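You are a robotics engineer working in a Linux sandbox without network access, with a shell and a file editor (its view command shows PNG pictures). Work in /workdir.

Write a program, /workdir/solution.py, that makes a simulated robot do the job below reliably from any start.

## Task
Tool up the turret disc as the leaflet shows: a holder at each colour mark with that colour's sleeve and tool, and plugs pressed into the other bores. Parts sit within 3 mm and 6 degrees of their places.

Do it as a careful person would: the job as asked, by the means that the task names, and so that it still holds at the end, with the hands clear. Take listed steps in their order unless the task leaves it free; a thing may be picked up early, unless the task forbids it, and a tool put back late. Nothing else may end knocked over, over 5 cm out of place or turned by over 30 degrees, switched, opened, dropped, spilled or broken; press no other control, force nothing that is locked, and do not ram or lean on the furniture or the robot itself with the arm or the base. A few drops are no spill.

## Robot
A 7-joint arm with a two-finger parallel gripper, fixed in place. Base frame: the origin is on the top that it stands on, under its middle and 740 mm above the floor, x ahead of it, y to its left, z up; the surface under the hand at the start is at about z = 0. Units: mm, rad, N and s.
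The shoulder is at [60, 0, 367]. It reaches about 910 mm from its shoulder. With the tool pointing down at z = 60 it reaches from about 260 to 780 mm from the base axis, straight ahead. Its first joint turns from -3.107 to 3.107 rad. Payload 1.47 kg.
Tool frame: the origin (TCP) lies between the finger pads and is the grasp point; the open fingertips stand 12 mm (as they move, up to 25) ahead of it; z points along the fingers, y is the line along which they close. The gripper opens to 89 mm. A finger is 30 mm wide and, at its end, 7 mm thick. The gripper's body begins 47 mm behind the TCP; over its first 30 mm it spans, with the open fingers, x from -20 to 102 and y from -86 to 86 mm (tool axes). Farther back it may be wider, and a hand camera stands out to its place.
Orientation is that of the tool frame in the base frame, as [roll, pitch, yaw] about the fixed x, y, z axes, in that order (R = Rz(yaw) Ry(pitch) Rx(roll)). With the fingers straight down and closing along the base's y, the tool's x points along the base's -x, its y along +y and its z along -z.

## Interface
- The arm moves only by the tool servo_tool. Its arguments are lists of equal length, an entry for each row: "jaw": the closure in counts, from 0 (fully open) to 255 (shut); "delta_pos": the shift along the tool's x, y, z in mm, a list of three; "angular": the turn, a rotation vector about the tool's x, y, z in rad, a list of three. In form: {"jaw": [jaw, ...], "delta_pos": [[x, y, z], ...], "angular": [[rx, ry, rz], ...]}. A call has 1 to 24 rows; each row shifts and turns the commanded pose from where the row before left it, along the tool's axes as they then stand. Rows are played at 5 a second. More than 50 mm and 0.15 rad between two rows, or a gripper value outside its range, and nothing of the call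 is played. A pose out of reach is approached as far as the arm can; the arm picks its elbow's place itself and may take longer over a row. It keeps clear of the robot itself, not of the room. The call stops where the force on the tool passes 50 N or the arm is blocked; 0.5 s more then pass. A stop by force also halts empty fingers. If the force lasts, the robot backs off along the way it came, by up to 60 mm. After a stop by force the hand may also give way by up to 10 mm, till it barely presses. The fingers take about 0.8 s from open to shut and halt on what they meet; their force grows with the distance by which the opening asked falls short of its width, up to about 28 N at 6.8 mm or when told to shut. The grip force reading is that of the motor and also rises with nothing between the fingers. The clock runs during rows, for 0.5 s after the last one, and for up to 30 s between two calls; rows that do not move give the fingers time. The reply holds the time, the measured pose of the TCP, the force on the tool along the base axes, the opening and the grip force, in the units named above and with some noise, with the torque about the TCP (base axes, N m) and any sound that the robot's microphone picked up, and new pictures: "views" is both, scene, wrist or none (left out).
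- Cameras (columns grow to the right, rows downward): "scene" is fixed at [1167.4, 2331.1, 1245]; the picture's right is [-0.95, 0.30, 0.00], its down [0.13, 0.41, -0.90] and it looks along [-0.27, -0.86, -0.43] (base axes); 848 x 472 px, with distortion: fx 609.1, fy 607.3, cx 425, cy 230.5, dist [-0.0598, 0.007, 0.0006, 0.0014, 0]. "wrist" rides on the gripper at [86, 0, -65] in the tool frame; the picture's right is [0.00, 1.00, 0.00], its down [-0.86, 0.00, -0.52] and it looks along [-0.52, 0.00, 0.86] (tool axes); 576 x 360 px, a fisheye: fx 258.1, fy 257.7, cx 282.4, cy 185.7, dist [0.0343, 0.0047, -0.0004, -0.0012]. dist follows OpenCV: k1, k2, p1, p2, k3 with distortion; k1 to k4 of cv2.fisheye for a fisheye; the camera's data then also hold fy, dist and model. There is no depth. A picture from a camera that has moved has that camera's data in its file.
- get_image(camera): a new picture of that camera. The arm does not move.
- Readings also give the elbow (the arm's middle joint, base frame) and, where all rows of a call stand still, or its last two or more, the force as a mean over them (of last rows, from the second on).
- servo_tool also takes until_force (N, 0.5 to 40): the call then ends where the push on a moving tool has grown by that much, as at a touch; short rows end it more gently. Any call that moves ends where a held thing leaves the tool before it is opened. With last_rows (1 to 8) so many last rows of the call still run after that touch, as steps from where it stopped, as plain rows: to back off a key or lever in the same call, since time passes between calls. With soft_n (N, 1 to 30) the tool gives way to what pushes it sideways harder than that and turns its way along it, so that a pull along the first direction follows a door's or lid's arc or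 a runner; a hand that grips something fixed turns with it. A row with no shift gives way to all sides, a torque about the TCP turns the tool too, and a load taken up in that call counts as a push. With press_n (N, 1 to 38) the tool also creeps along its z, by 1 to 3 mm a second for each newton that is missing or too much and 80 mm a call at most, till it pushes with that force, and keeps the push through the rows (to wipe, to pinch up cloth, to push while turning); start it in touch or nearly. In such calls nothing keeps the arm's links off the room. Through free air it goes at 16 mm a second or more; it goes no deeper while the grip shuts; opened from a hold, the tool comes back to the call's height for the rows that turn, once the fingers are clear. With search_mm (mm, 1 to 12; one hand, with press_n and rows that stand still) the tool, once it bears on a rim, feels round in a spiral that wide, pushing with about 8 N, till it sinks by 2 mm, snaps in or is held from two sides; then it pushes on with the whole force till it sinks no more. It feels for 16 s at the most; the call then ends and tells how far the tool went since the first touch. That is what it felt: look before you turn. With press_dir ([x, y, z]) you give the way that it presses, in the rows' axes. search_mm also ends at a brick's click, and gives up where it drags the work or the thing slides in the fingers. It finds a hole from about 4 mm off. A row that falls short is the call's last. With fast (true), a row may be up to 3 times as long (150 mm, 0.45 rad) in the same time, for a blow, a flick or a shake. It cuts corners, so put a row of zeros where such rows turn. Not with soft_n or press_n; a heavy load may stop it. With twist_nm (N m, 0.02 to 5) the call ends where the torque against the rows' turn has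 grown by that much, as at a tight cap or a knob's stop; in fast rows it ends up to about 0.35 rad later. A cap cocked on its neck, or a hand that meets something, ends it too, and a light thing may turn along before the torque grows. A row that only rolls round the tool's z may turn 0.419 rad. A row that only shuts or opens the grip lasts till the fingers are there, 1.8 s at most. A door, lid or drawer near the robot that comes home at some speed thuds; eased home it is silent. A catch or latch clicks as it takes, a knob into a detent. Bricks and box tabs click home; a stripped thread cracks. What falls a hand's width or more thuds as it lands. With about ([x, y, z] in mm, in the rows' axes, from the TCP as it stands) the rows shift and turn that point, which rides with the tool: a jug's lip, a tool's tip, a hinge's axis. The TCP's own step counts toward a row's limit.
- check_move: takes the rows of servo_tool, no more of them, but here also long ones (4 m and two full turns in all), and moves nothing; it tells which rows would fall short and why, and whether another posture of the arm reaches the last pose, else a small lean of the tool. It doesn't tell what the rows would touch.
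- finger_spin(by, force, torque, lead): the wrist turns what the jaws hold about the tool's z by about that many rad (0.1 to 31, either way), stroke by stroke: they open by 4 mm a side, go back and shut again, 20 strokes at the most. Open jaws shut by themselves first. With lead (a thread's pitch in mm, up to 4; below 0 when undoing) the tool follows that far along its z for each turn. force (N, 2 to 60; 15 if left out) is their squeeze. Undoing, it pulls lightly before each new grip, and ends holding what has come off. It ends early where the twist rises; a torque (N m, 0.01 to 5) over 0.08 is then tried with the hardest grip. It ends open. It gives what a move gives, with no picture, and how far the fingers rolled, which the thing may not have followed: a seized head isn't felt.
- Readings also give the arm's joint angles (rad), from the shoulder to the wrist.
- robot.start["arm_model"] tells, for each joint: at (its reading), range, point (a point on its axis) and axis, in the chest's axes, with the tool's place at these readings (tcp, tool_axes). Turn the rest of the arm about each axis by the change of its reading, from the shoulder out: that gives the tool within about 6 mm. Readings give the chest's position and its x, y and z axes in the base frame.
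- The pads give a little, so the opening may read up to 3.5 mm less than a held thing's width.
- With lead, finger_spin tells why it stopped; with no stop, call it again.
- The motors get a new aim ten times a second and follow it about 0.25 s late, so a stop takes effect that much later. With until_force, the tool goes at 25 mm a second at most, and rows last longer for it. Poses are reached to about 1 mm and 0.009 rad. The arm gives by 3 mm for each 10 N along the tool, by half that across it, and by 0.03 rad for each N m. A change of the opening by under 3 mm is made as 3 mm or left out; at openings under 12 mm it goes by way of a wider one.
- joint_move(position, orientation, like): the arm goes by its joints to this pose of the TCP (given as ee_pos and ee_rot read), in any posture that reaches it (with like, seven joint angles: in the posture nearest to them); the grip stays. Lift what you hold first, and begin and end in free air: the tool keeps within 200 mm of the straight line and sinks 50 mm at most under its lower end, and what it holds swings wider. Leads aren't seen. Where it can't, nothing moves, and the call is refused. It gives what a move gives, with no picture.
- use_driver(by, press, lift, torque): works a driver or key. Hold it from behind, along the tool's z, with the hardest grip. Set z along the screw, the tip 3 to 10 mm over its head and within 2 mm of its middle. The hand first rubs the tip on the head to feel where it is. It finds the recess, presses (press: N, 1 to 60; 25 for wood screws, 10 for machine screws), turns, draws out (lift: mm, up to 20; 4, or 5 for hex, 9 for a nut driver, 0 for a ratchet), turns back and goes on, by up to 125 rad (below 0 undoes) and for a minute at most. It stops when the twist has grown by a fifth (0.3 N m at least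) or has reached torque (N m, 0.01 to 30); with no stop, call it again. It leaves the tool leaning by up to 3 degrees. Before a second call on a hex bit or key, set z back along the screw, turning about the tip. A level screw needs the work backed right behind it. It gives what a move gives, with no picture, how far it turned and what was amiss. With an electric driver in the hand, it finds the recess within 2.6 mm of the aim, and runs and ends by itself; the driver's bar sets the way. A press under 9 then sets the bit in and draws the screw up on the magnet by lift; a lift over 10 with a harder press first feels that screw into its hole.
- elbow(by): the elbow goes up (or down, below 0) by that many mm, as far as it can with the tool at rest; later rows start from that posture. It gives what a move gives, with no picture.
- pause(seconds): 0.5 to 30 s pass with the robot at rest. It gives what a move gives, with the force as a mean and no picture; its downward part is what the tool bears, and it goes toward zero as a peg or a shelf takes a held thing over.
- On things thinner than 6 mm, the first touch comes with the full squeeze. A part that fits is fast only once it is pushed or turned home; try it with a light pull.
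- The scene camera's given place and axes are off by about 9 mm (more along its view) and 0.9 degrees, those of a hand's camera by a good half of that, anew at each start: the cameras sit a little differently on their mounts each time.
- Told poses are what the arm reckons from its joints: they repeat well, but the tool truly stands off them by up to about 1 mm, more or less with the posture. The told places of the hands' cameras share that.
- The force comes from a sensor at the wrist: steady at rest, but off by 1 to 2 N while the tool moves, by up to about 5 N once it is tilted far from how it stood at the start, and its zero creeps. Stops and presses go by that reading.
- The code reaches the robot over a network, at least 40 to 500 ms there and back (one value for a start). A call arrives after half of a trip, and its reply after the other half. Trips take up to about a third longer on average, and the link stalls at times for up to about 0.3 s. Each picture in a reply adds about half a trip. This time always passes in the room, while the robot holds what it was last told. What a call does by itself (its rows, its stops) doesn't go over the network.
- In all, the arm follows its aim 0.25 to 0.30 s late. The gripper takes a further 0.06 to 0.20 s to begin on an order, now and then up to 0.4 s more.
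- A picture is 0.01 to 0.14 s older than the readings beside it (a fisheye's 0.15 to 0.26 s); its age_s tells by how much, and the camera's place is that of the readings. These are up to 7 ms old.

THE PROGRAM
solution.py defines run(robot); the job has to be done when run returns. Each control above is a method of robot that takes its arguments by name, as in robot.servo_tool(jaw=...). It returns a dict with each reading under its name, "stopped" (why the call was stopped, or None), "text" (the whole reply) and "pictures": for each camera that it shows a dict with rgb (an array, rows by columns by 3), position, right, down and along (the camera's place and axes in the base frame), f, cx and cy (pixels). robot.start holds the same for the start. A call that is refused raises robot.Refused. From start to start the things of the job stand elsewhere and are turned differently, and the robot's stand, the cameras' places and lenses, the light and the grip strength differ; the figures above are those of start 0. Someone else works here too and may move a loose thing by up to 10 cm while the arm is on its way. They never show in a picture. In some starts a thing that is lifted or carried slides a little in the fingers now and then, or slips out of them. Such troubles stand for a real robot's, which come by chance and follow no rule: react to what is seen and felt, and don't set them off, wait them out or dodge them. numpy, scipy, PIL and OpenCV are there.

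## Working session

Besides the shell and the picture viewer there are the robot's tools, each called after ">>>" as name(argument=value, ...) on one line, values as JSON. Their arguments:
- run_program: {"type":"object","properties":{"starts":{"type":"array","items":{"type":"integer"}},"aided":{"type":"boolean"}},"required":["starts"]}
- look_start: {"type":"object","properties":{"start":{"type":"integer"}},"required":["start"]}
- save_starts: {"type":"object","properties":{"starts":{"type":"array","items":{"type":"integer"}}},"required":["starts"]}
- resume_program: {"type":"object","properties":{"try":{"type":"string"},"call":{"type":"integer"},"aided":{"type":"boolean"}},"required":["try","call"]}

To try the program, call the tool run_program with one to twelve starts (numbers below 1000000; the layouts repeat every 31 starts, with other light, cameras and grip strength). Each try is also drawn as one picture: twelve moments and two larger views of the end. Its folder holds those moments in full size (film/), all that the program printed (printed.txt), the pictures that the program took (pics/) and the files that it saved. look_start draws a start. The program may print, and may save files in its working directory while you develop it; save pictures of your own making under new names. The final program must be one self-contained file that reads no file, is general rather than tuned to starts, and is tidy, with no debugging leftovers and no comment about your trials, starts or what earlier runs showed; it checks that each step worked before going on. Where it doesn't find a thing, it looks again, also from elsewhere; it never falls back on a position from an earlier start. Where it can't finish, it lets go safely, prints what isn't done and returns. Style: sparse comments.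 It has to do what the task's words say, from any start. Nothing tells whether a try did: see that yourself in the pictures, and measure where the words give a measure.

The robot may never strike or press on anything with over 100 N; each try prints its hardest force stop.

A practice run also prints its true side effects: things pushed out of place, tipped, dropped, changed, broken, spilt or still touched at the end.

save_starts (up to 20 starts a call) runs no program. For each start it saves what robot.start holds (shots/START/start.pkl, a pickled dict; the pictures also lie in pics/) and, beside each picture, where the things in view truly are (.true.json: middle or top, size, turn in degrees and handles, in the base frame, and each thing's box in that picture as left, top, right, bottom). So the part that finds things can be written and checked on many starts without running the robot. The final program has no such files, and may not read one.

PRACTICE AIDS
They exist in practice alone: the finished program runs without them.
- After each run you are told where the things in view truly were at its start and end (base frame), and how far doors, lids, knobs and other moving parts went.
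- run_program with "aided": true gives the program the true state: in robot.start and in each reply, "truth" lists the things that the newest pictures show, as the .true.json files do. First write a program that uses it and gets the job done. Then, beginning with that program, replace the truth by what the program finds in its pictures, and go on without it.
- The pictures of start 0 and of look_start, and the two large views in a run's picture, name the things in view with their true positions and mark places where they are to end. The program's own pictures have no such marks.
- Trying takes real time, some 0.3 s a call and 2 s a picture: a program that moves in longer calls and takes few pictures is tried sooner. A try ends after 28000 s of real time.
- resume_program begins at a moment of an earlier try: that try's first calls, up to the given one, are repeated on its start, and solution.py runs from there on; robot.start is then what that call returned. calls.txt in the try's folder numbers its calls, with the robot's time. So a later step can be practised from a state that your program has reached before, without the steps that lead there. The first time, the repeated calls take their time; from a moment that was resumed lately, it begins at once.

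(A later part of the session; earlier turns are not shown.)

```bash
cd /workdir; cat src/e_find.py
```

```text
# ---------------------------------------------------------------- the bench and what is fixed on it

def find_bench(views, disc):
    """The outline of the wooden top, as a convex polygon."""
    grid = ground(disc.pose, 900, 8)
    wood = (mean_likeness(views, 'wood', grid)[0] > 0.3).astype(np.uint8)
    _, labels, sizes, _ = cv2.connectedComponentsWithStats(cv2.morphologyEx(wood, cv2.MORPH_OPEN, np.ones((3, 3))))
    top = np.isin(labels, np.flatnonzero(sizes[:, cv2.CC_STAT_AREA] > 400)) & (labels > 0)
    if not top.any():
        raise Trouble('the bench is not to be seen')
    return cv2.convexHull(grid[top][:, :2].astype(np.float32))[:, 0]


def inside(polygon, points):
    sides = np.roll(polygon, -1, 0) - polygon
    gaps = points[..., None, :2] - polygon
    return (sides[:, 0] * gaps[..., 1] - sides[:, 1] * gaps[..., 0] >= 0).all(-1)


def rectangle(centre, along, across, spacing):
    """Points on a rectangle with the given half sides, and its tangents there."""
    points, tangents = [], []
    for a, b in ((along, across), (across, -along), (-along, -across), (-across, along)):
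        shares = np.linspace(-0.9, 0.9, int(2 * np.linalg.norm(a) / spacing) + 1)[:, None]
        points.append(centre + b + shares * a)
        tangents.append(np.tile(unit(a), (len(shares), 1)))
    return np.concatenate(points), np.concatenate(tangents)


def find_pale_panel(views, solids, bench, centre, along, across, yaws, step=6):
    """The pose (x, y, yaw) of a pale rectangle, whose middle and half sides are given in its own frame."""
    grid = ground(bench.mean(0), 750, step)
    on_top, layers = inside(bench, grid), {}

    def layer(z):
        z = int(round(z / 4) * 4)
        if z not in layers:
            layers[z] = np.zeros(on_top.shape, np.float32)
            layers[z][on_top] = mean_likeness(views, 'pale', grid[on_top] + z * UP, solids)[0]
        return layers[z]

    def border(margin):
        return rectangle(centre, along + margin * unit(along), across + margin * unit(across), np.linalg.norm(across) / 2)[0]

    best = (-np.inf, None)
    for yaw in yaws:
        inner, outer = (np.mean([shifted(layer(p[2]), p / step) for p in border(margin) @ turn(yaw * UP).T], 0)
                        for margin in (-7, 9))
        score = inner - outer
        at = np.unravel_index(score.argmax(), score.shape)
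        if score[at] > best[0]:
            best = (score[at], np.array([*grid[at][:2], yaw]))
    points, tangents = rectangle(centre, along, across, 10)

    def outline(view, x):
        seen = view.sees(on_bench(x, points), solids)
        return points[seen], tangents[seen]

    pose, fit = fit_edges(views, outline, on_bench, best[1], np.array([6, 6, 0.04]), (4, 3, 2, 2))
    return pose, min(best[0], fit)


def find_leaflet(views, solids, bench, disc):
    across, slope, _ = leaflet_axes(0).T
    back = np.arctan2(*(disc.pose[:2] - [60, 0])[::-1])
    return find_pale_panel(views, solids, bench, slope * LEAFLET_HEIGHT / 2, across * LEAFLET_HALF,
                           slope * LEAFLET_HEIGHT / 2, back + np.radians(np.arange(-180, 180, 3)))


def find_rack(views, solids, bench, half):
    return find_pale_panel(views, solids, bench, RACK_TOP * UP, np.array([half[0], 0, 0]), np.array([0, half[1], 0]),
                           np.radians(np.arange(0, 180, 3)))


def back_wall(bench, disc, leaflet):
    """A solid beyond the edge of the bench that lies behind the leaflet."""
    yaw = disc.pose[2] + np.round(wrap(leaflet[2] - disc.pose[2]) / (np.pi / 2)) * np.pi / 2
    depth = (bench @ heading(yaw)[:2]).max()
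    return block(*(heading(yaw) * (depth + 290))[:2], yaw, 300, 2000, 0, 700)


# ---------------------------------------------------------------- loose parts

def part_outline(part, eye):
    """The silhouettes and rims of a part that an eye sees, with their tangents."""
    kind, axis = part.kind, part.axis
    height = (eye - part.foot) @ axis
    toward = eye - part.at(height)
    distance, toward = np.linalg.norm(toward) + 1e-6, unit(toward)
    pointed = kind.group == 'tool'
    rims, pieces = [(kind.length, kind.bore, height > kind.length, False)], []
    for s0, s1, r in kind.sections:
        rims += [(s0, r - 0.4, height < s0, True), (s1, 0 if pointed else r - 0.2, height > s1, True)]
        shown = (s1 - s0) * distance / np.hypot(distance, height)
        s = np.linspace(s0 + 2, s1 - (7 if pointed else 2), int(shown / 2.5))[:, None]
        for side in (-1, 1) if distance > 1.2 * r else ():
            spoke = r / distance * toward + side * np.sqrt(1 - (r / distance) ** 2) * np.cross(axis, toward)
            pieces.append((part.at(s) + r * spoke, np.tile(axis, (len(s), 1))))
    if pointed and kind.colour != 'white':
        rims += [(s, kind.radius, False, True) for s in kind.painted]
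    for s, r, whole, near_half in rims:
        points, tangents = circle(part.at(s), axis, r, int(2.5 * r) + 1)
        shown = (whole | near_half & ((points - part.at(s)) @ toward > r * r / distance)) & (r > 0)
        pieces.append((points[shown], tangents[shown]))
    points, tangents = (np.concatenate(column) for column in zip(*pieces))
    shown = ~np.any([solid.hides(points, eye, 0.8) for solid in part.solids()], 0)
    return points[shown], tangents[shown]


def fit_part(part, views, solids, spread, spans, frame=np.eye(3), hinge=None):
    """The part moved onto its edges; spread tells how far it may shift along and turn about the frame's axes."""
    pivot = part.head if hinge is None else part.at(hinge)

    def motion(x):
        R = turn(frame @ x[3:])
        return pivot - R @ pivot + frame @ x[:3], R

    def put(x, points):
        shift, R = motion(x)
        return points @ R.T + shift

    def outline(view, x):
        shift, R = motion(x)
        points, tangents = part_outline(part, (view.eye - shift) @ R)
        seen = view.sees(put(x, points), solids, 0.5)
        return points[seen], tangents[seen]

    x, score = fit_edges(views, outline, put, np.zeros(6), spread, spans)
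    fitted = part.moved(*motion(x))
    fitted.score = score
    return fitted


def paint_of(part, views, solids):
    """How much more of its colour the painted stretch has than its surroundings, and in how many views it shows."""
    kind, shares = part.kind, []
    s0, s1 = kind.painted
    bodies = [rod(part.foot, part.axis, max(a, s0), min(b, s1), r) for a, b, r in kind.sections if b > s0]
    ticks = np.linspace(-1.25, 1.25, 15) * np.hypot(kind.radius, (s1 - s0) / 2)
    plane = np.stack(np.meshgrid(ticks, ticks, [0]), -1).reshape(-1, 3)
    for view in views:
        toward = unit(view.eye - part.head)
        rays = part.head + plane @ frame_about(toward).T - view.eye
        share = 1.2 * kind.radius / np.linalg.norm(part.head - view.eye)
        seen = view.sees(view.eye + (1 - share) * rays, solids)
        painted = np.any([body.hides(view.eye + 2 * rays, view.eye, 0) for body in bodies], 0)
        if (view.eye - part.at(s0)) @ part.axis < 0 < s0:
            painted &= ~rod(part.foot, part.axis, 0, s0, kind.sections[0][2]).hides(view.eye + 2 * rays, view.eye, 0)
        if (seen & painted).sum() > 0.4 * painted.sum() and (seen & ~painted).any():
            colour = view.read(kind.colour, view.project(view.eye + rays))
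            shares.append(colour[seen & painted].mean() - colour[seen & ~painted].mean())
    return (float(np.mean(shares)) if shares else 0.0), len(shares)


def colour_spots(kind, views, solids, bench, count):
    """Places where the views agree on the kind's colour, the best first."""
    radius = kind.radius
    grid = ground(bench.mean(0), 800, 5)
    on_top, spots = inside(bench, grid), []
    near = cv2.dilate(on_top.astype(np.uint8), np.ones((21, 21))) > 0
    for z in (12, 33, 57, 82) if radius > 12 else (8, 20, 33, 45, 57, 74):
        votes = np.zeros(on_top.shape, np.float32)
        votes[near] = mean_likeness(views, kind.colour, grid[near] + z * UP, doubt=0.8)[0]
        likely = votes > 0.04
        votes[likely] = mean_likeness(views, kind.colour, grid[likely] + z * UP, solids, 0.8)[0]
        votes = cv2.GaussianBlur(votes, (0, 0), radius / 11)
        votes -= cv2.morphologyEx(votes, cv2.MORPH_OPEN, np.ones((int(radius / 4) * 2 + 5,) * 2))
        peaks = on_top & (votes == cv2.dilate(votes, np.ones((7, 7)))) & (votes > 0.05)
        spots += list(zip(votes[peaks], grid[peaks] + z * UP))
    cube = np.stack(np.meshgrid(*[np.linspace(-1.2, 1.2, 7)] * 3), -1).reshape(-1, 3)
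    kernel, chosen = np.exp(-(cube ** 2).sum(1)), []
    for _, spot in sorted(spots, key=lambda s: -s[0])[:8 * count]:
        for _ in range(4):
            weights = kernel * mean_likeness(views, kind.colour, spot + radius * cube, solids)[0] ** 3
            spot = spot + radius * (weights @ cube) / (weights.sum() + 1e-6)
        apart = all(np.linalg.norm(spot - other) > radius for other in chosen)
        if apart and spot[2] > 0 and clearance(spot[None, None], solids)[0] > 0.3 * radius:
            chosen.append(spot)
    return chosen[:count]


def plausible(part, solids):
    """Whether a part rests on something and, but for its shank, stays out of other things."""
    kind, points = part.kind, part.points()
    shank = kind.mouth_z - kind.seat_z if part.upright else -1
    core = part.at(np.linspace(max(shank, 0) + 6, kind.length - 3, 8)[:, None])
    free = np.concatenate([core, points[(points - part.foot) @ part.axis > shank]])
    return points[:, 2].min() > -5 and clearance(points[None], solids + [BENCH])[0] < 4 and clearance(free[None], solids)[0] > -4


def settled(part, solids):
    """An upright part at the height of what it stands on or in."""
    ring = circle(part.foot * [1, 1, 0], UP, 9, 8)[0][:, None]
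    levels = [z for z in (0, 4, 10, RACK_TOP, DISC_TOP)
              if np.abs(clearance(ring + (z + 1) * UP, solids + [BENCH]) - 1).min() < 0.1]
    levels += [RACK_FLOOR] * (RACK_TOP in levels) + [part.kind.seat_z] * (DISC_TOP in levels)
    rise = min((z - part.foot[2] for z in levels), key=abs, default=0.0)
    return part.moved(rise * UP * (abs(rise) < 7), np.eye(3))


def laid_flat(part):
    """A part that lies on a level top in the pose in which it rests there, or None."""
    kind = part.kind
    rise, height = (0.105, kind.sections[0][2] - 0.5) if kind.group == 'sleeve' else (0, kind.radius)
    for level in (0, RACK_TOP, DISC_TOP):
        if abs(part.axis[2] - rise) * kind.length < 6 and abs(part.head[2] - level - height - rise * kind.middle) < 3:
            axis = unit(unit(part.axis * [1, 1, 0]) + rise * UP)
            return Part(kind, (part.head - kind.middle * axis) * [1, 1, 0] + (level + height) * UP, axis)
    return None


def judged(part, views, solids):
    """The part with a score that also reckons with its colour and its footing."""
    paint = paint_of(part, views, solids)[0]
    coloured = 1.0 if part.kind.group == 'tool' else ramp(paint, 0.08, 0.3)
    return Part(part.kind, part.foot, part.axis, (part.score + 0.25 * paint) * coloured * plausible(part, solids))


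def in_sight(spot, eye, solids):
    points = circle(spot, UP, 12, 12)[0]
    hidden = np.any([solid.hides(points, eye, 0) for solid in solids], 0)
    return hidden.mean() < 0.3


def nearest_views(spot, views, solids, count=7):
    return sorted((v for v in views if v.sees(spot[None], solids)[0]), key=lambda v: np.linalg.norm(v.eye - spot))[:count]


def refit(part, views, solids):
    """A part that should be within a few millimetres of where it was."""
    flat = laid_flat(part)
    spread = [0, 0, 0, 0] if part.upright else [0, 0, 0, 0.12] if flat else [0.7, 0.03, 0.03, 0.12]
    return judged(fit_part(flat or part, views, solids, [2.5, 2.5, *spread], (7, 5, 3, 2, 2)), views, solids)


def upright_at(kind, spot, views, solids):
    fits = []
    for rise in (0, -8, 6):
        part = fit_part(Part(kind, spot + (rise - kind.middle) * UP), views, solids, [5, 5, 5, 0, 0, 0], (6, 4, 3, 2))
        fits.append(judged(fit_part(settled(part, solids), views, solids, [2, 2, 0, 0, 0, 0], (2, 2)), views, solids))
    return max(fits, key=lambda part: part.score)


def toppled_at(kind, spot, views, solids):
    """The best fit of a part that lies, leans or stands on its head."""
    step = 9 if kind.group == 'tool' else 16
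    axes = [np.cos(rise) * heading(yaw) + np.sin(rise) * UP for rise in np.radians(step * np.arange(-80 // step + 1, 80 // step + 1))
            for yaw in np.arange(0, 2 * np.pi, np.radians(step) / np.cos(rise))] + [-UP]
    parts = [Part(kind, spot - kind.middle * axis, axis) for axis in axes]
    gaps = clearance(np.array([part.points() for part in parts]), solids + [BENCH])
    parts = [part.moved(-0.7 * gap * UP, np.eye(3)) for part, gap in zip(parts, gaps) if abs(gap) < 0.6 * kind.radius + 4]
    for keep, size, spans in ((16, 0.05, (5,)), (5, 0.1, (5, 3)), (1, 0.1, (3, 2, 2))):
        fits = [fit_part(part, views[:4 if keep > 9 else 7], solids, [4, 4, 3, size, size, size], spans) for part in parts]
        fits = sorted(fits, key=lambda part: -part.score)[:60]
        parts = sorted((judged(fit, views[:5], solids) for fit in fits), key=lambda part: -part.score)[:keep]
    if parts and laid_flat(parts[0]):
        return refit(parts[0], views, solids)
    return parts[0] if parts else Part(kind, spot)


def part_at(kind, spot, views, solids):
    """The best fit of a part whose colour is at the spot."""
    views = nearest_views(spot, views, solids)
    upright = upright_at(kind, spot, views, solids)
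    if upright.score > 0.72:
        return upright
    toppled = toppled_at(kind, spot, views, solids)
    return toppled if toppled.score > upright.score + (0.2 if toppled.upright else 0.04) else upright


def find_parts(kind, count, views, solids, bench):
    found = []
    for spot in colour_spots(kind, views, solids, bench, count + 5):
        others = solids + solids_of(found)
        if sum(part.score > 0.65 for part in found) < count and clearance(spot[None, None], others)[0] > 0.3 * kind.radius:
            part = part_at(kind, spot, views, others)
            if part.score > 0.2:
                found.append(part)
    return sorted(found, key=lambda part: -part.score)[:count]


def find_racked_tools(kinds, rack, views, solids):
    """The tools that stand in the rack, whichever way round that is."""
    choices = []
    for yaw in (rack[2], rack[2] + np.pi):
        guesses = [Part(kind, on_bench([*rack[:2], yaw], np.array([*TOOL_HOLES[kind.name], RACK_FLOOR]))) for kind in kinds]
        choices.append([])
        for guess in guesses:
            others = solids + solids_of(guesses, guess)
            choices[-1].append(refit(guess, nearest_views(guess.head, views, others), others))
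    return [tool for tool in max(choices, key=lambda tools: sum(tool.score for tool in tools)) if tool.score > 0.4]


# ---------------------------------------------------------------- close work

def held_in_view(view, held):
    """A held part, in the tool frame, as a view shows it. It can only have slid down or turned between the pads."""
    hinge = np.clip((15 * UP - held.foot) @ held.axis, *held.kind.grip)
    down = unit(-UP @ view.rotation * [1, 0, 1])
    frame = view.rotation @ np.column_stack([np.cross([0, 1, 0], down), [0, 1, 0], down])

    def fit(guess, slide, tilt, spans):
        spread = [0.25, 0.4, slide, 0.004, tilt, 0.004]
        part = fit_part(guess.moved(view.position, view.rotation), [view], (), spread, spans, frame, hinge)
        part.score += 0.25 * paint_of(part, [view], ())[0] - 0.4 * angle_between(part.axis, view.rotation @ held.axis)
        return in_tool(part, view.position, view.rotation)

    best = fit(held, 1.2, 0.012, (5, 3, 2, 2))
    if best.score < 0.8:
        pivot, tilts = held.at(hinge), turn(np.outer([-0.3, -0.15, -0.06, 0, 0.06, 0.15, 0.3], [0, 1, 0]))
        guesses = [held.moved(pivot - R @ pivot + s * down, R) for s in (-3, 0, 3, 6, 10, 14, 18, 23) for R in tilts]
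        guesses = sorted((fit(guess, 2, 0.03, (6, 4)) for guess in guesses), key=lambda part: -part.score)
        slid = max((fit(guess, 2, 0.03, (3, 2, 2)) for guess in guesses[:5]), key=lambda part: part.score)
        if slid.score > best.score + 0.1:
            best = slid
    return best


def find_lodged(seat, views, solids):
    """The part that stands in a bore, home or not, or None."""
    kind = seat.kind
    fits = [fit_part(seat.moved(rise * UP, np.eye(3)), views, solids, [0.4, 0.4, 3, 0.01, 0.01, 0], (5, 3, 2))
            for rise in np.arange(0, kind.mouth_z - kind.seat_z - 4, 6)]
    fits = [judged(fit, views, solids) for fit in fits]
    best = max(fits, key=lambda fit: fit.score + 0.08 * (fit is fits[0]))
    enough = 0.3 if kind.group != 'tool' or kind.colour == 'white' else 0.44
    return best if best.score > enough and np.hypot(*(best.head - seat.head)[:2]) < 3 else None


def drift_in_view(view, disc, seated, solids, spot):
    """How far from its reckoned place a spot on the disc appears, going by the rims and the seated parts."""
    taken = {bore for _, bore in seated}
    rims, tangents = disc.outline([k for k in range(8) if k not in taken])
    pieces = [(on_bench(disc.pose, rims), tangents @ turn(disc.pose[2] * UP).T)]
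    pieces += [part_outline(part, view.eye) for part in seated.values()]
    points, tangents = (np.concatenate(column) for column in zip(*pieces))
    seen = view.sees(points, solids)
    x, score = fit_edges([view], lambda *_: (points[seen] - spot, tangents[seen]), lambda x, p: spot + on_bench(x, p),
                         np.zeros(4), [1.5, 1.5, 0.006, 0.8], (5, 3, 2, 2))
    return x[[0, 1, 3]] * (score > 0.3)
```

```bash
cd /workdir; sed -n 1,300p src/f_job.py
```

```text
# ---------------------------------------------------------------- the job

ENTRY_GAP = 8.0
PATIENCE = 10


@dataclass
class Move:
    part: Part
    held: Part
    pick: Reach
    target: Part
    put: Reach
    cost: float


def lift_for(part, solids):
    """How far a part has to rise to be free of what it stands in or on."""
    lifts = np.arange(6.0, 60.0, 4.0)
    free = clearance(part.points() + lifts[:, None, None] * UP, solids) > min(4, part.kind.radius)
    return lifts[free.argmax()]


class Job:
    def __init__(self, robot):
        self.arm, self.camera = Arm(robot), Camera()
        self.planner = Planner(self.arm.kin)
        self.pivot = self.arm.kin.points[0] * [1, 1, 0]
        self.eye = (robot.start['pictures']['wrist']['position'] - self.arm.position) @ self.arm.rotation
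        self.fixtures = [Solid(robot.start['pictures']['scene']['position'], np.eye(3), [70, 70, 70])]
        self.unknown = [block(0, 0, 0, 2000, 2000, 0, 270)]
        self.disc = self.bench = self.tool_rack = self.held = None
        self.body, self.steps, self.loose, self.seated = [], [], [], {}
        self.tries, self.setbacks = Counter(), 0

    # ------------------------------------------------------------ what is where

    def solids(self, *without):
        return self.fixtures + self.unknown + solids_of(self.loose + list(self.seated.values()), *without)

    def screens(self, *without):
        """What may hide things from the camera."""
        held = [] if self.held is None else self.held.moved(self.arm.position, self.arm.rotation).solids()
        return [solid for solid in self.solids(*without) if solid not in self.unknown] + STAND + COLUMN + held

    def undone(self):
        return [step for step in self.steps if step not in self.seated]

    def seat(self, step):
        kind, bore = step
        return Part(kind, self.disc.spot(bore, z=kind.seat_z))

    def socket(self, step):
        """The seated parts that take the part of a step."""
        return [part for (kind, bore), part in self.seated.items() if bore == step[1] and kind != step[0]]

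    def is_ready(self, step):
        """Whether all that goes under the part of a step is in place."""
        return all(earlier in self.seated for earlier in self.steps[:self.steps.index(step)] if earlier[1] == step[1])

    # ------------------------------------------------------------ looking

    def look(self):
        arm = self.arm
        arm.stand(2, 'wrist')
        return View(self.camera, arm.reply['pictures']['wrist'], arm.position, arm.rotation, arm.width)

    def views_from(self, stations):
        """A view from each station that can be reached. A station is a list of poses, the best first."""
        views, solids = [], self.solids()
        for poses in filter(None, stations):
            positions, rotations = (np.array(column) for column in zip(*poses))
            joints, cost = self.planner.postures(positions, rotations, solids)
            clear = self.planner.hand_room(positions, rotations, 89, solids) > 22
            cost += np.where(clear, np.linspace(0, 2, len(poses)), np.inf)
            if cost.min() < np.inf:
                try:
                    self.travel(joints[cost.argmin()])
                except NoWay:
                    continue
                if self.arm.jaw:
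                    self.arm.open_to(89)
                views.append(self.look())
        return views

    def ring(self, bearings, radius, height, lean):
        return [[(self.pivot + height * UP + radius * heading(b), hand_down(b, np.radians(lean)))] for b in bearings]

    def around(self, spot, distances, *without):
        """Stations on five sides of a spot from which nothing hides it."""
        screens, stations = self.screens(*without), []
        for side in self.bearing(spot) + np.radians([180, 108, 36, -36, -108]):
            eyes = [spot + far * unit(UP + slant * heading(side)) for far in distances for slant in (0.45, 0.2, 0.8)]
            hands = [hand_down(side + yaw, lean) for yaw, lean in ((0, 0), (np.pi, 0.8), (1.57, 0.45), (-1.57, 0.45))]
            stations.append([(eye - R @ self.eye, R) for eye in eyes if in_sight(spot, eye, screens) for R in hands])
        return stations

    def bearing(self, spot):
        return np.arctan2(spot[1] - self.pivot[1], spot[0] - self.pivot[0])

    def far_views(self):
        ahead = self.bearing(self.disc.pose)
        inner = self.ring(ahead + np.radians([-90, -45, 0, 45, 90]), 370, 420, 15)
        return self.views_from(inner + self.ring(ahead + np.radians([70, 42, 14, -14, -42, -70]), 480, 390, 35))

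    def disc_views(self):
        yaws = self.bearing(self.disc.pose) + np.radians([-135, -45, 45, 135])
        return self.views_from([[(np.array([*self.disc.pose[:2], z]) - 15 * heading(yaw), hand_down(yaw))
                                 for z in (190, 220, 250, 290, 330)] for yaw in yaws])

    def search_views(self):
        """Views of the whole bench from near by."""
        spots = ground(self.disc.pose + 30 * self.setbacks, 850, 190, 30).reshape(-1, 3)
        spots = sorted(spots[self.well_on_bench(spots, 10)], key=self.bearing)
        return self.views_from([sum(self.around(spot, (290, 380)), []) for spot in spots])

    def explore(self):
        """Finds the disc, the fixtures and the parts."""
        arm = self.arm
        arm.slide(np.array([*arm.position[:2], max(arm.position[2], 400)]))
        views = [self.look()]
        for bearing in np.radians([-15, -60, 30, -105, 75, -150]):
            self.camera.balance(views)
            if find_disc(views[-1])[0] > 0.5:
                break
            views += self.views_from(self.ring([bearing], 370, 420, 15))
        self.disc = calibrate(self.camera, sightings_in(views))
        views += self.far_views()
        self.camera.balance(views)
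        sightings = sightings_in(views)
        self.disc = calibrate(self.camera, sightings)
        self.bench = find_bench(views, self.disc)
        leaflet, score = find_leaflet(views, disc_solids(*self.disc.pose) + STAND + COLUMN, self.bench, self.disc)
        if score > 0.3:
            self.fixtures += leaflet_solids(*leaflet) + [back_wall(self.bench, self.disc, leaflet)]
            self.unknown = [block(0, 0, 0, 2000, 2000, 0, 135)]
        close = self.disc_views()
        views += close
        self.disc = calibrate(self.camera, sightings + sightings_in(close))
        self.body = disc_solids(*self.disc.pose)
        self.fixtures += self.body
        for half in (TOOL_RACK, HOLDER_RACK):
            pose, score = find_rack(views, self.screens(), self.bench, half)
            if score < 0.35:
                views += self.search_views()
                pose, score = find_rack(views, self.screens(), self.bench, half)
            if score < 0.25:
                raise Trouble('a rack is not to be seen')
            self.fixtures += rack_solids(*pose, half)
            self.tool_rack = pose if half == TOOL_RACK else self.tool_rack
        marks = self.disc.marks
        self.steps = ([(PLUG, k) for k in range(8) if k not in marks.values()] + [(HOLDER, k) for k in marks.values()]
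                      + [(kind, marks[kind.colour]) for kind in SLEEVES + TOOLS])
        self.take_stock(views)
        self.unknown = []

    def find_loose(self, views):
        """Finds the parts that are still to be fitted, first those that stand where they stood."""
        wanted = [kind for kind, _ in self.undone()]
        standing = [refit(part, nearest_views(part.head, views, self.screens(part)), self.screens(part)) for part in self.loose
                    if part.upright and part.kind.group != 'tool' and part.foot[2] < RACK_TOP + 1]
        self.loose = [part for part in standing if part.score > 0.62]
        self.loose += find_racked_tools([k for k in TOOLS if k in wanted], self.tool_rack, views, self.screens())
        for step in self.undone():
            seat, screens = self.seat(step), self.screens()
            if self.is_ready(step) and sum(part.kind == seat.kind for part in self.loose) < wanted.count(seat.kind):
                self.loose += filter(None, [find_lodged(seat, nearest_views(seat.head, views, screens), screens)])
        for kind in (HOLDER, PLUG) + SLEEVES + TOOLS:
            missing = wanted.count(kind) - sum(part.kind == kind for part in self.loose)
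            if missing > 0:
                self.loose += find_parts(kind, missing, views, self.screens(), self.bench)

    def take_stock(self, views):
        """Finds the loose parts, with close looks at doubtful ones and a search for missing ones."""
        looked = []
        for search in (False, True):
            views += self.search_views() if search else []
            self.find_loose(views)
            for _ in range(2):
                doubtful = [part for part in self.loose if part.score < (0.4 if part.kind.group == 'tool' else 0.6) or not part.upright]
                doubtful = [part for part in doubtful if all(np.linalg.norm(part.head - spot) > 40 for spot in looked)]
                for part in doubtful:
                    looked.append(part.head)
                    views += self.views_from(self.around(part.head, (220, 270, 330), part))
                if doubtful:
                    self.find_loose(views)
            self.loose = [part for part in self.loose if part.score > (0.3 if part.upright else 0.42)]
            if len(self.loose) >= len(self.undone()):
                return

    def survey(self):
        views = self.far_views() + self.disc_views()
        self.review(views)
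        self.take_stock(views)

    def review(self, views):
        """Strikes off seated parts that the views don't show in their places."""
        for step, part in list(self.seated.items()):
            screens = self.screens(part)
            near = nearest_views(part.head + 0.3 * part.kind.radius * UP, views, screens)
            seen = refit(part, near, screens)
            if len(near) > 1 and (seen.score < 0.25 or np.linalg.norm(seen.foot - part.foot) > 4):
                del self.seated[step]

    # ------------------------------------------------------------ planning

    def plan_put(self, held, target, step, budget=np.inf, taken=None):
        if step is None:
            return self.planner.reach(held, target.moved(UP, np.eye(3)), self.solids(taken), 6, budget)
        socket, kind, short = self.socket(step), target.kind, shortfall(held)
        support = solids_of(socket) if socket else self.body[:4]
        solids = [solid for solid in self.solids(taken, *socket) if solid not in support]
        depth = kind.mouth_z - kind.seat_z - short
        if depth < 0.45 * (depth + short):
            return None
        return self.planner.reach(held, target.moved(short * UP, np.eye(3)), solids, depth + ENTRY_GAP, budget, support)

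    def plan_move(self, part, targets, step, budget):
        """The cheapest grasp that serves both to pick a part up and to put it at one of the targets."""
        solids, best = self.solids(part), None
        lift = lift_for(part, solids)
        for grasp in grasps_for(part.kind) + (grasps_for(part.kind, True) if step is None else []):
            if grasp.cost > budget - 3:
                continue
            pick = self.planner.reach(grasp.held, part, solids, lift, budget - grasp.cost - 1)
            for target in targets if pick else ():
                put = self.plan_put(grasp.held, target, step, budget - grasp.cost - pick.cost, part)
                if put:
                    budget = grasp.cost + pick.cost + put.cost
                    best = Move(part, grasp.held, pick, target, put, budget)
                    break
        return best

    def shoves(self, part):
        """Points of a part and straight pushes on them that would take it into the open, the best first."""
        solids, length, points, found = self.solids(part) + STAND, part.kind.length, part.points(), []
        shoves = np.array([0 * UP] + [far * way for way in heading(np.arange(24) * np.pi / 12) for far in (45, 70, 95)])
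        for offset in (0, 0.35, -0.35) if part.kind.group == 'tool' else (0,):
            spot = part.at((0.5 + offset) * length)
            spot[2] = max(spot[2] - part.kind.radius, points[:, 2].min(), 0)
            follows = (1 / 12 + offset * ((points - part.foot) @ part.axis / length - 0.5)) / (1 / 12 + offset ** 2)
            shares = np.outer(np.linspace(0.1, 1, 10), follows).reshape(-1, 1)
            gap = clearance(np.tile(points, (10, 1)) + shares * shoves[:, None], solids, 3)
            room = clearance(spot + shoves[:, None] + np.outer([10, 80, 150], UP), solids, 10, [45, 80, 110])
            room -= 0.3 * np.maximum(np.linalg.norm(spot + shoves - self.pivot, axis=1) - 640, 0)
            merit = room + 4 * gap - 0.1 * np.linalg.norm(shoves, axis=1) - 20 * abs(offset)
            useful = (gap > -4) & (room > room[0] + 5) & self.well_on_bench(spot + shoves, 70)
            found += [(merit[k], spot, shoves[k]) for k in np.flatnonzero(useful)]
        return [entry[1:] for entry in sorted(found, key=lambda entry: -entry[0])]

    def well_on_bench(self, spots, margin):
        return inside(self.bench, spots[..., None, :] + margin * heading(np.arange(8) * np.pi / 4)).all(-1)

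    def resting_places(self, kind):
        """Poses in which a part can be left on a free patch of the bench: standing, if it can, and lying."""
        spots = ground(self.pivot, 600, 30).reshape(-1, 3)
        radius = np.linalg.norm(spots - self.pivot, axis=1)
        room = clearance(spots[:, None] + 10 * UP, self.solids() + STAND, 130)
        merit = np.where(self.well_on_bench(spots, 110) & (radius > 280), room - 0.2 * np.abs(radius - 450), -np.inf)
        standing, lying = [], []
        for _ in range(2):
            spot = spots[merit.argmax()]
            merit[np.linalg.norm(spots - spot, axis=1) < 120] = -np.inf
            standing += [Part(kind, spot)] * (kind.group != 'tool')
            for axis in heading(self.bearing(spot) + np.radians([180, 90, -90])):
                lying.append(Part(kind, spot + kind.radius * UP - kind.length / 2 * axis, axis))
        return standing, lying

    # ------------------------------------------------------------ handling

    def travel(self, goal):
        for _ in range(3):
            for joints in self.planner.route(self.arm.joints, goal, self.arm.width, self.held, self.solids()):
                try:
                    if not self.arm.swing(joints):
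                        break
                finally:
                    self.expect_held()
            else:
                return
        raise NoWay('the arm does not keep to its way')

    def go_to(self, position, reach):
        self.travel(self.arm.kin.inverse(position, reach.rotation, reach.joints[None], 20, 0)[0][0])

    def creep(self, position, rotation=None, force=8, tolerance=2.5):
        self.arm.slide(position, rotation, 5, until_force=force)
        self.expect_held()
        self.arm.expect_at(position, tolerance)

    def expect_held(self):
        if self.held is not None and abs(self.arm.width + 1 - self.held.kind.girth) > 4.5:
            kind, self.held = self.held.kind, None
            raise Trouble(f'the {kind.name} is not in the fingers')

    def confirm(self, part, view):
        """Brings the place of a loose part up to date, if the view shows it about where it was."""
        if in_sight(part.top, view.eye, self.screens(part)):
```

```bash
cd /workdir; sed -n 300,600p src/f_job.py; cat dev/hook.py dev/hook_lay.py dev/build.sh
```

```text
        if in_sight(part.top, view.eye, self.screens(part)):
            seen = refit(part, [view], self.screens(part))
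            if seen.score < 0.28 or np.linalg.norm(seen.head - part.head) > 6 or angle_between(seen.axis, part.axis) > 0.25:
                raise Trouble(f'the {part.kind.name} is not where it was')
            part.foot, part.axis = seen.foot, seen.axis

    def peek_at(self, part):
        """Checks on a part from a place where nothing hides it."""
        for view in self.views_from([sum(self.around(part.top, (220, 270, 330), part), [])]):
            self.confirm(part, view)

    def expect_neighbours(self, part, view):
        for other in self.loose:
            if other is not part and other.kind.group != 'tool' and np.linalg.norm(other.head - part.head) < 230:
                paint, count = paint_of(other, [view], self.screens(other))
                if count and paint < 0.04:
                    raise Trouble(f'a {other.kind.name} is not where it was')

    def pick(self, move):
        arm, reach, part = self.arm, move.pick, move.part
        hover = reach.position + BACK_OFF * reach.out
        if not in_sight(part.top, hover + reach.rotation @ self.eye, self.screens(part)):
            self.peek_at(part)
        self.go_to(hover, reach)
        arm.open_to(reach.width)
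        view = self.look()
        self.confirm(part, view)
        if self.setbacks < 2:
            self.expect_neighbours(part, view)
        position, rotation = nearest_pose(move.held, part, reach.rotation)
        try:
            arm.slide(position + (BACK_OFF - 6) * reach.out, rotation)
            self.creep(position, rotation, 6)
            self.confirm(part, self.look())
            if abs((part.head - arm.position) @ arm.rotation[:, 1]) > 1:
                arm.settle(*nearest_pose(move.held, part, rotation))
            arm.open_to(0)
            held = in_tool(part, arm.position, arm.rotation)
            self.held = Part(move.held.kind, held.foot * [1, 0, 1], unit(held.axis * [1, 0, 1]))
            self.loose.remove(part)
            self.creep(arm.position + reach.lift * UP, force=20, tolerance=5)
        except Trouble:
            self.loose += [part] * (part not in self.loose)
            self.leave(reach)
            raise
        self.creep(arm.position + BACK_OFF * reach.away, force=12, tolerance=8)

    def leave(self, reach):
        self.held = None
        self.arm.open_to(reach.width)
        self.creep(self.arm.position + BACK_OFF * reach.out, force=12, tolerance=15)

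    def measure_held(self):
        view = self.look()
        self.expect_held()
        seen = held_in_view(view, self.held)
        if seen.score > 0.3:
            self.held = seen
        return view

    def carry(self, move, step):
        """Brings the held part over its target, planning anew where it has slid in the fingers."""
        planned, reach = move.held, move.put
        for _ in range(4):
            self.go_to(reach.position + reach.lift * UP + BACK_OFF * reach.away, reach)
            view = self.measure_held()
            if np.linalg.norm(self.held.head - planned.head) < 2.5 and angle_between(self.held.axis, planned.axis) < 0.07:
                return reach, view
            planned, reach = self.held, self.plan_put(self.held, move.target, step)
            if reach is None:
                break
        raise Trouble(f'the {move.part.kind.name} sits badly in the fingers')

    def aim(self, step, view, gap):
        """The pose of the hand that holds the part a gap above its bore."""
        kind, bore = step
        mouth = self.disc.spot(bore, z=kind.mouth_z)
        mouth = mouth + drift_in_view(view, self.disc, self.seated, self.screens(), mouth)
        return nearest_pose(self.held, Part(kind, mouth + gap * UP), self.arm.rotation)

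    def insert(self, step, view):
        arm, kind = self.arm, step[0]
        self.creep(*self.aim(step, view, ENTRY_GAP), force=6)
        position, rotation = self.aim(step, self.measure_held(), 4)
        arm.settle(position, rotation)
        level, short = position[2] - 4, shortfall(self.held)
        depth = kind.mouth_z - kind.seat_z - short
        for attempt in range(4):
            arm.slide(np.array([*arm.position[:2], level - depth - 3 * (short == 0)]), step=2.5, until_force=9)
            self.expect_held()
            sunk = level - arm.position[2]
            entered = sunk > min(depth - 2.5, 3 if kind is PLUG else 11)
            if entered or attempt == 3:
                break
            if sunk < 3:
                arm.press(10, 3, search_mm=4)
            else:
                arm.stand(5, soft_n=2)
        in_doubt = attempt > 0 or kind is not PLUG and sunk < depth - 2.5
        if not entered or in_doubt and self.look_for_lodged(self.seat(step)) is None:
            arm.slide(np.array([*arm.position[:2], level + 2 * ENTRY_GAP]), step=5)
            raise Trouble(f'the {kind.name} does not go in')
        if kind is PLUG and short == 0:
            arm.press(18, 5)

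    def press_home(self, part, seat):
        """Presses on a part with the shut fingertips, and tells how far it then stands proud."""
        arm = self.arm
        pushed = Part(part.kind, (tip_reach(0) + part.kind.length) * UP, -UP)
        reach = self.planner.reach(pushed, seat, self.solids(part), 15)
        if reach is None:
            raise Trouble(f'there is no room to press on the {part.kind.name}')
        self.go_to(reach.position + BACK_OFF * UP, reach)
        arm.open_to(0)
        arm.slide(reach.position - 3 * UP, reach.rotation, 4, until_force=5)
        arm.press(28 if part.kind is PLUG else 12, 6)
        proud = arm.position[2] - reach.position[2]
        arm.slide(reach.position + BACK_OFF * UP, step=10)
        return proud

    def look_for_lodged(self, seat):
        view, screens = self.look(), self.solids() + STAND
        drift = drift_in_view(view, self.disc, self.seated, self.screens() + seat.solids(), seat.head)
        part = find_lodged(seat.moved(drift, np.eye(3)), [view], screens)
        return part and part.moved(-drift, np.eye(3))

    def secure(self, step, part):
        """Makes sure that a part which stands in its bore is home."""
        seat = self.seat(step)
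        if part and (seat.kind is PLUG or part.foot[2] > seat.foot[2] + 2.5):
            self.loose.append(part)
            proud = self.press_home(part, seat)
            self.loose.remove(part)
            part = self.look_for_lodged(seat)
            if part and (proud > 2 or part.foot[2] > seat.foot[2] + 4):
                self.loose.append(part)
                raise Trouble(f'the {seat.kind.name} does not go home')
        if part is None:
            self.loose.append(seat)
            raise Trouble(f'the {seat.kind.name} is not in its place')
        self.seated[step] = seat

    def set_down(self, move):
        reach, _ = self.carry(move, None)
        position, rotation = nearest_pose(self.held, move.target, self.arm.rotation)
        self.creep(position + ENTRY_GAP * UP, rotation)
        self.arm.slide(position - 3 * UP, step=1.5, until_force=3)
        self.leave(reach)
        self.loose.append(move.target)

    def put_aside(self):
        standing, lying = self.resting_places(self.held.kind)
        for target in standing + lying:
            reach = self.plan_put(self.held, target, None)
            if reach:
                return self.set_down(Move(target, self.held, reach, target, reach, 0))
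        raise Trouble(f'there is no place for the {self.held.kind.name}')

    def fit(self, step, move):
        kind, seat = step[0], self.seat(step)
        try:
            self.pick(move)
            reach, view = self.carry(move, step)
            self.insert(step, view)
        except NoWay:
            self.planner.shun(move.pick.joints if self.held is None else move.put.joints)
            raise
        self.leave(reach)
        self.secure(step, seat.moved(5 * UP, np.eye(3)) if kind is PLUG else self.look_for_lodged(seat))

    def shift(self, part):
        """Takes a part to a free patch of the bench, and tells whether there was a way."""
        for targets in filter(None, self.resting_places(part.kind)):
            move = self.plan_move(part, targets, None, 45)
            if move:
                self.pick(move)
                self.set_down(move)
                if not move.target.upright:
                    self.survey()
                return True
        return False

    def nudge(self, part):
        """Pushes a part toward the open, and tells whether there was a way."""
        for spot, shove in self.shoves(part):
            reach = self.planner.stroke(part, spot, shove, self.solids(part))
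            if reach:
                self.push(part, shove, reach)
                self.survey()
                return True
        return False

    def push(self, part, shove, reach):
        arm, planned = self.arm, part.head
        self.peek_at(part)
        start = reach.position + (part.head - planned) @ unit(shove) * unit(shove)
        self.go_to(reach.position + BACK_OFF * UP, reach)
        arm.open_to(0)
        try:
            self.creep(start, reach.rotation, 5)
            for share in (0.5, 1):
                arm.slide(start + share * shove, step=2, until_force=6)
                if arm.stopped:
                    break
            arm.slide(arm.position - 4 * unit(shove))
        finally:
            self.leave(reach)

    def advance(self):
        """Fits a part of the group whose turn it is, or else makes one easier to grip."""
        group = self.undone()[0][0].group
        steps = sorted((step for step in self.undone() if step[0].group == group), key=lambda step: self.tries[step] // 2)
        parts = sorted((part for part in self.loose if part.kind.group == group), key=lambda part: not part.upright)
        if not parts:
            raise Trouble(f'no {steps[0][0].name} is to be seen')
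        for step, part in product(steps, parts):
            seat = self.seat(step)
            in_bore = part.upright and np.hypot(*(part.foot - seat.foot)[:2]) < 4 and part.foot[2] < seat.kind.mouth_z - 2
            if part.kind == seat.kind and in_bore:
                self.loose.remove(part)
                return self.secure(step, part)
        for step in steps:
            move = None
            for part in [part for part in parts if part.kind == step[0]]:
                move = self.plan_move(part, [self.seat(step)], step, move.cost - 1 if move else 26) or move
            if move:
                self.tries[step] += 1
                return self.fit(step, move)
        neighbours = sorted((other for other in self.loose if other not in parts and other.upright),
                            key=lambda other: np.linalg.norm(other.head - parts[0].head))
        neighbours = [other for other in neighbours if np.linalg.norm((other.head - parts[0].head)[:2]) < 110]
        if not (any(map(self.shift, parts)) or any(map(self.nudge, parts)) or any(map(self.shift, neighbours))):
            raise Trouble(f'the {parts[0].kind.name} cannot be reached where it is')

    def recover(self, look):
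        for _ in range(3):
            try:
                if self.held is not None:
                    self.put_aside()
                return self.survey() if look else None
            except Trouble as why:
                print(f'Trying again: {why}.')
                look = True
        raise Trouble('the bench cannot be put in order')

    def work(self):
        self.explore()
        most = 0
        while self.undone():
            if self.setbacks >= PATIENCE:
                raise Trouble(f'the {self.undone()[0][0].name} could not be fitted')
            try:
                self.advance()
                if not self.undone():
                    self.review(self.disc_views())
            except Trouble as why:
                print(f'Trying again: {why}.')
                self.recover(look=self.setbacks > 1 or not isinstance(why, NoWay))
            self.setbacks = 0 if len(self.seated) > most else self.setbacks + 1
            most = max(most, len(self.seated))

    def stand_clear(self):
        if self.held is not None:
            self.put_aside()
        if self.disc is not None:
            self.views_from(self.ring([self.bearing(self.disc.pose)], 370, 420, 15))


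def run(robot):
    job = Job(robot)
    for stage in (job.work, job.stand_clear):
        try:
            stage()
        except (Trouble, robot.Refused) as why:
            print(f'Stopped: {why}.')
    if job.steps and not job.undone():
        print('The disc is tooled up.')
    else:
        print('Not done:', ', '.join(f'{kind.name} in bore {bore + 1}' for kind, bore in job.undone()) or 'all steps')


# DEV HOOKS
import pickle, time, traceback, functools
_log = open('log.txt', 'w'); _J = []; _views = []; _n = [0]; _t0 = time.time()
np.set_printoptions(suppress=True, linewidth=250, precision=1)
def _say(*a):
    t = _J[0].arm.reply['time'] if _J else 0
    print('%4d %6.1f' % (_n[0], t), *a, file=_log, flush=True)
def _p(p):
    return 'None' if p is None else '%s f%s a%s s%.2f' % (p.kind.name, p.foot, np.array2string(p.axis, precision=3), p.score)
def _err(p):
    m = p.at(p.kind.length / 2)
    for v in _views[::-1][:12]:
        ts = [x for x in v['truth'] or [] if x['name'] == p.kind.name and np.linalg.norm(m - x['centre']) < 45]
        if ts: return ' err %s tilt %.0f/%s' % (m - ts[0]['centre'], np.degrees(np.arccos(p.axis[2])), ts[0]['tilt'])
    return ' NO TRUTH'
def _wrap(owner, name, after=None, before=None):
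    f = getattr(owner, name) if not isinstance(owner, dict) else owner[name]
    def g(*a, **k):
        if before: before(*a, **k)
        t = time.time()
        try: r = f(*a, **k)
        except Trouble as e:
            _say('  !!', name, e); raise
        if after: after(r, time.time() - t, *a, **k)
        return r
    if isinstance(owner, dict): owner[name] = g
    else: setattr(owner, name, g)
_note = Arm.note
def _noted(self, reply):
    _note(self, reply)
    if _J: _n[0] += 1
    heard = [l for l in reply.get('text', '').split('\n') if l.startswith('heard') and 'snap' not in l or 'short' in l]
    if self.stopped or heard: _say('    stop:', (self.stopped or '')[:110], heard, self.position, 'F', self.force, 'w', self.width)
Arm.note = _noted
_wrap(Job, '__init__', lambda r, dt, s, *a: _J.append(s))
def _looked(v, dt, s):
    _views.append(dict(n=_n[0], pic=v.lens, position=v.position, rotation=v.rotation, width=v.width, truth=s.arm.reply.get('truth'),
                       held=s.held and (s.held.kind.name, s.held.foot, s.held.axis), seated=[(k.name, b) for k, b in s.seated],
                       loose=[(p.kind.name, p.foot, p.axis) for p in s.loose]))
    v.number = len(_views) - 1
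_wrap(Job, 'look', _looked)
_wrap(Job, 'explore', lambda r, dt, s: _say('explored %.0fs' % dt, s.disc.pose, s.camera.mount[:3], np.degrees(s.camera.mount[3:])))
_wrap(Job, 'find_loose', lambda r, dt, s, v: _say('loose %.0fs' % dt, '%d/%d' % (len(s.loose), len(s.undone())), 'views', len(v), 'v%d' % (len(_views) - 1), *['\n        ' + _p(p) + _err(p) for p in s.loose if not p.upright or p.score < 0.62]))
_wrap(Job, 'fit', lambda r, dt, s, step, m: _say('fit done %.0fs' % dt), lambda s, step, m: _say('== STEP', step[0].name, step[1]))
def _r(r): return 'yaw %.0f tz %s w %.0f lift %.0f c %.1f q %s out %s away %s' % (np.degrees(np.arctan2(r.rotation[1, 0], r.rotation[0, 0])), r.rotation[:, 2], r.width, r.lift, r.cost, r.joints, r.out, r.away)
_wrap(Job, 'pick', before=lambda s, m: _say('pick', 'SHANK' * (m.held.kind.grip != m.part.kind.grip), _p(m.part), '\n        held', _p(m.held), 'short %.1f cost %.1f' % (shortfall(m.held), m.cost), '\n        pick', _r(m.pick), '\n        put ', _r(m.put)))
_wrap(Job, 'plan_move', lambda r, dt, *a: dt > 5 and _say('  plan %.0fs' % dt, r and r.cost))
_wrap(globals(), 'refit', lambda r, dt, p, vs, so: len(vs) == 1 and _say('  refit v%d' % vs[0].number, p.kind.name, r.head - p.head, 'ang %.1f' % np.degrees(angle_between(r.axis, p.axis)), '%.2f' % r.score))
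_wrap(globals(), 'held_in_view', lambda r, dt, v, h: _say('  held v%d' % v.number, 'dfoot', r.foot - h.foot, 'dhead', r.head - h.head, 'ang %.1f' % np.degrees(np.cross(h.axis, r.axis)[1]), '%.2f' % r.score, 'w', v.width, '%.0fs' % dt))
_wrap(globals(), 'drift_in_view', lambda r, dt, v, *a: _say('  drift v%d' % v.number, r))
_wrap(Job, 'insert', lambda r, dt, s, step, v: _say('  inserted foot', s.held.moved(s.arm.position, s.arm.rotation).foot - s.seat(step).foot, 'F', s.arm.force))
_wrap(Job, 'press_home', lambda r, dt, *a: _say('  pressed, proud %.1f' % r))
_wrap(Job, 'look_for_lodged', lambda r, dt, s, seat: _say('  seen proud', r and round(r.foot[2] - seat.foot[2], 1), 'v%d' % (len(_views) - 1), r and round(r.score, 2)))
_wrap(Job, 'push', before=lambda s, p, sh, r: _say('PUSH', _p(p), sh, r.position, _r(r)))
_wrap(Arm, 'jump', lambda r, dt, s, q: r or _say('    refused', q))
_wrap(Job, 'search_views', lambda r, dt, s: _say('  SEARCH', len(r)))
_wrap(Job, 'peek_at', before=lambda *a: _say('  peek'))
_wrap(Job, 'review', lambda r, dt, s, v: _say('review', len(s.seated)))
_wrap(Job, 'survey', before=lambda s: _say('SURVEY'))
_wrap(Job, 'set_down', before=lambda s, m: _say('set down', _p(m.target)))
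_wrap(Arm, 'press', lambda r, dt, s, *a, **k: _say('    press', a, k, s.position, 'F', s.force))
_wrap(Arm, 'expect_at', before=lambda s, p, t: np.linalg.norm(p - s.position) > t and _say('    miss', p - s.position, 'q', np.array2string(s.joints, precision=2), s.reply['text'].replace('\n', ' | ')[-500:]))
_wrap(Arm, 'swing', lambda r, dt, s, g: np.abs(s.joints - g).max() > 0.25 and _say('    swing off', r, s.joints, g))
_run = run
def run(robot):
    try: _run(robot)
    except BaseException:
        _say(traceback.format_exc()); raise
    finally:
        s = _J[0]; _say('END %.0fs' % (time.time() - _t0))
        pickle.dump(dict(views=_views, mount=s.camera.mount, gain=s.camera.gain, disc=s.disc and (s.disc.pose, s.disc.marks), bench=s.bench, rack=s.tool_rack,
                         fixtures=[(f.centre, f.axes, f.half, f.round, f.margin) for f in s.fixtures], start={k: v for k, v in robot.start.items() if k != 'pictures'}), open('views.pkl', 'wb'))


# DEV: before a part's turn, lay it down gently somewhere odd and forget where
_laid = set(); _advance = Job.advance; _grasps = grasps_for; _force = [None]
def grasps_for(kind, by_shank=False):
    return [] if _force[0] == kind and not by_shank else _grasps(kind, by_shank)
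_set_down = Job.set_down
def _sd(s, m):
    _force[0] = None
    return _set_down(s, m)
Job.set_down = _sd
def _lay(s):
    step = s.undone()[0]; kind = step[0]; rng = np.random.default_rng(int(abs(s.disc.pose[0] * 1000)) + len(s.seated))
    if step not in _laid:
        _laid.add(step)
        parts = [p for p in s.loose if p.kind == kind and p.upright]
        if parts and rng.random() < dict(plug=0.2, holder=0.25, sleeve=0.5, tool=0.9)[kind.group]:
            part = parts[0]; sol = s.solids(part) + STAND
            for _ in range(25):
                t = rng.choice([0, 0, rng.random(), rng.random()]); xy = (part.foot * (1 - t) + t * s.seat(step).foot) * [1, 1, 0] + rng.normal(0, 55, 3) * [1, 1, 0]
                a = heading(rng.uniform(0, 6.28)); target = Part(kind, xy - kind.length / 2 * a, a); zs = np.arange(110, 3, -1.0)
                hit = clearance(target.points() + zs[:, None, None] * UP, sol + [BENCH], 3) < 0
                z = zs[hit.argmax()] + 1
                if z > kind.radius + 68 or not s.well_on_bench(xy, 100): continue
                target = target.moved(z * UP, np.eye(3))
                m = s.plan_move(part, [target], None, 30)
                if m and m.held.kind.grip == kind.grip:
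                    _say('LAY', _p(target)); s.pick(m); s.set_down(m); s.loose.remove(target)
                    _force[0] = kind if rng.random() < 0.3 else None
                    s.survey(); return
    try: return _advance(s)
    finally: _force[0] = None
Job.advance = _lay
#!/bin/sh
cd /workdir; cat src/a_model.py src/b_plan.py src/c_arm.py src/d_see.py src/e_find.py src/f_job.py > solution.py
[ "$1" = final ] || cat dev/hook.py >> solution.py
python3 -m py_compile solution.py && wc -l solution.py
```

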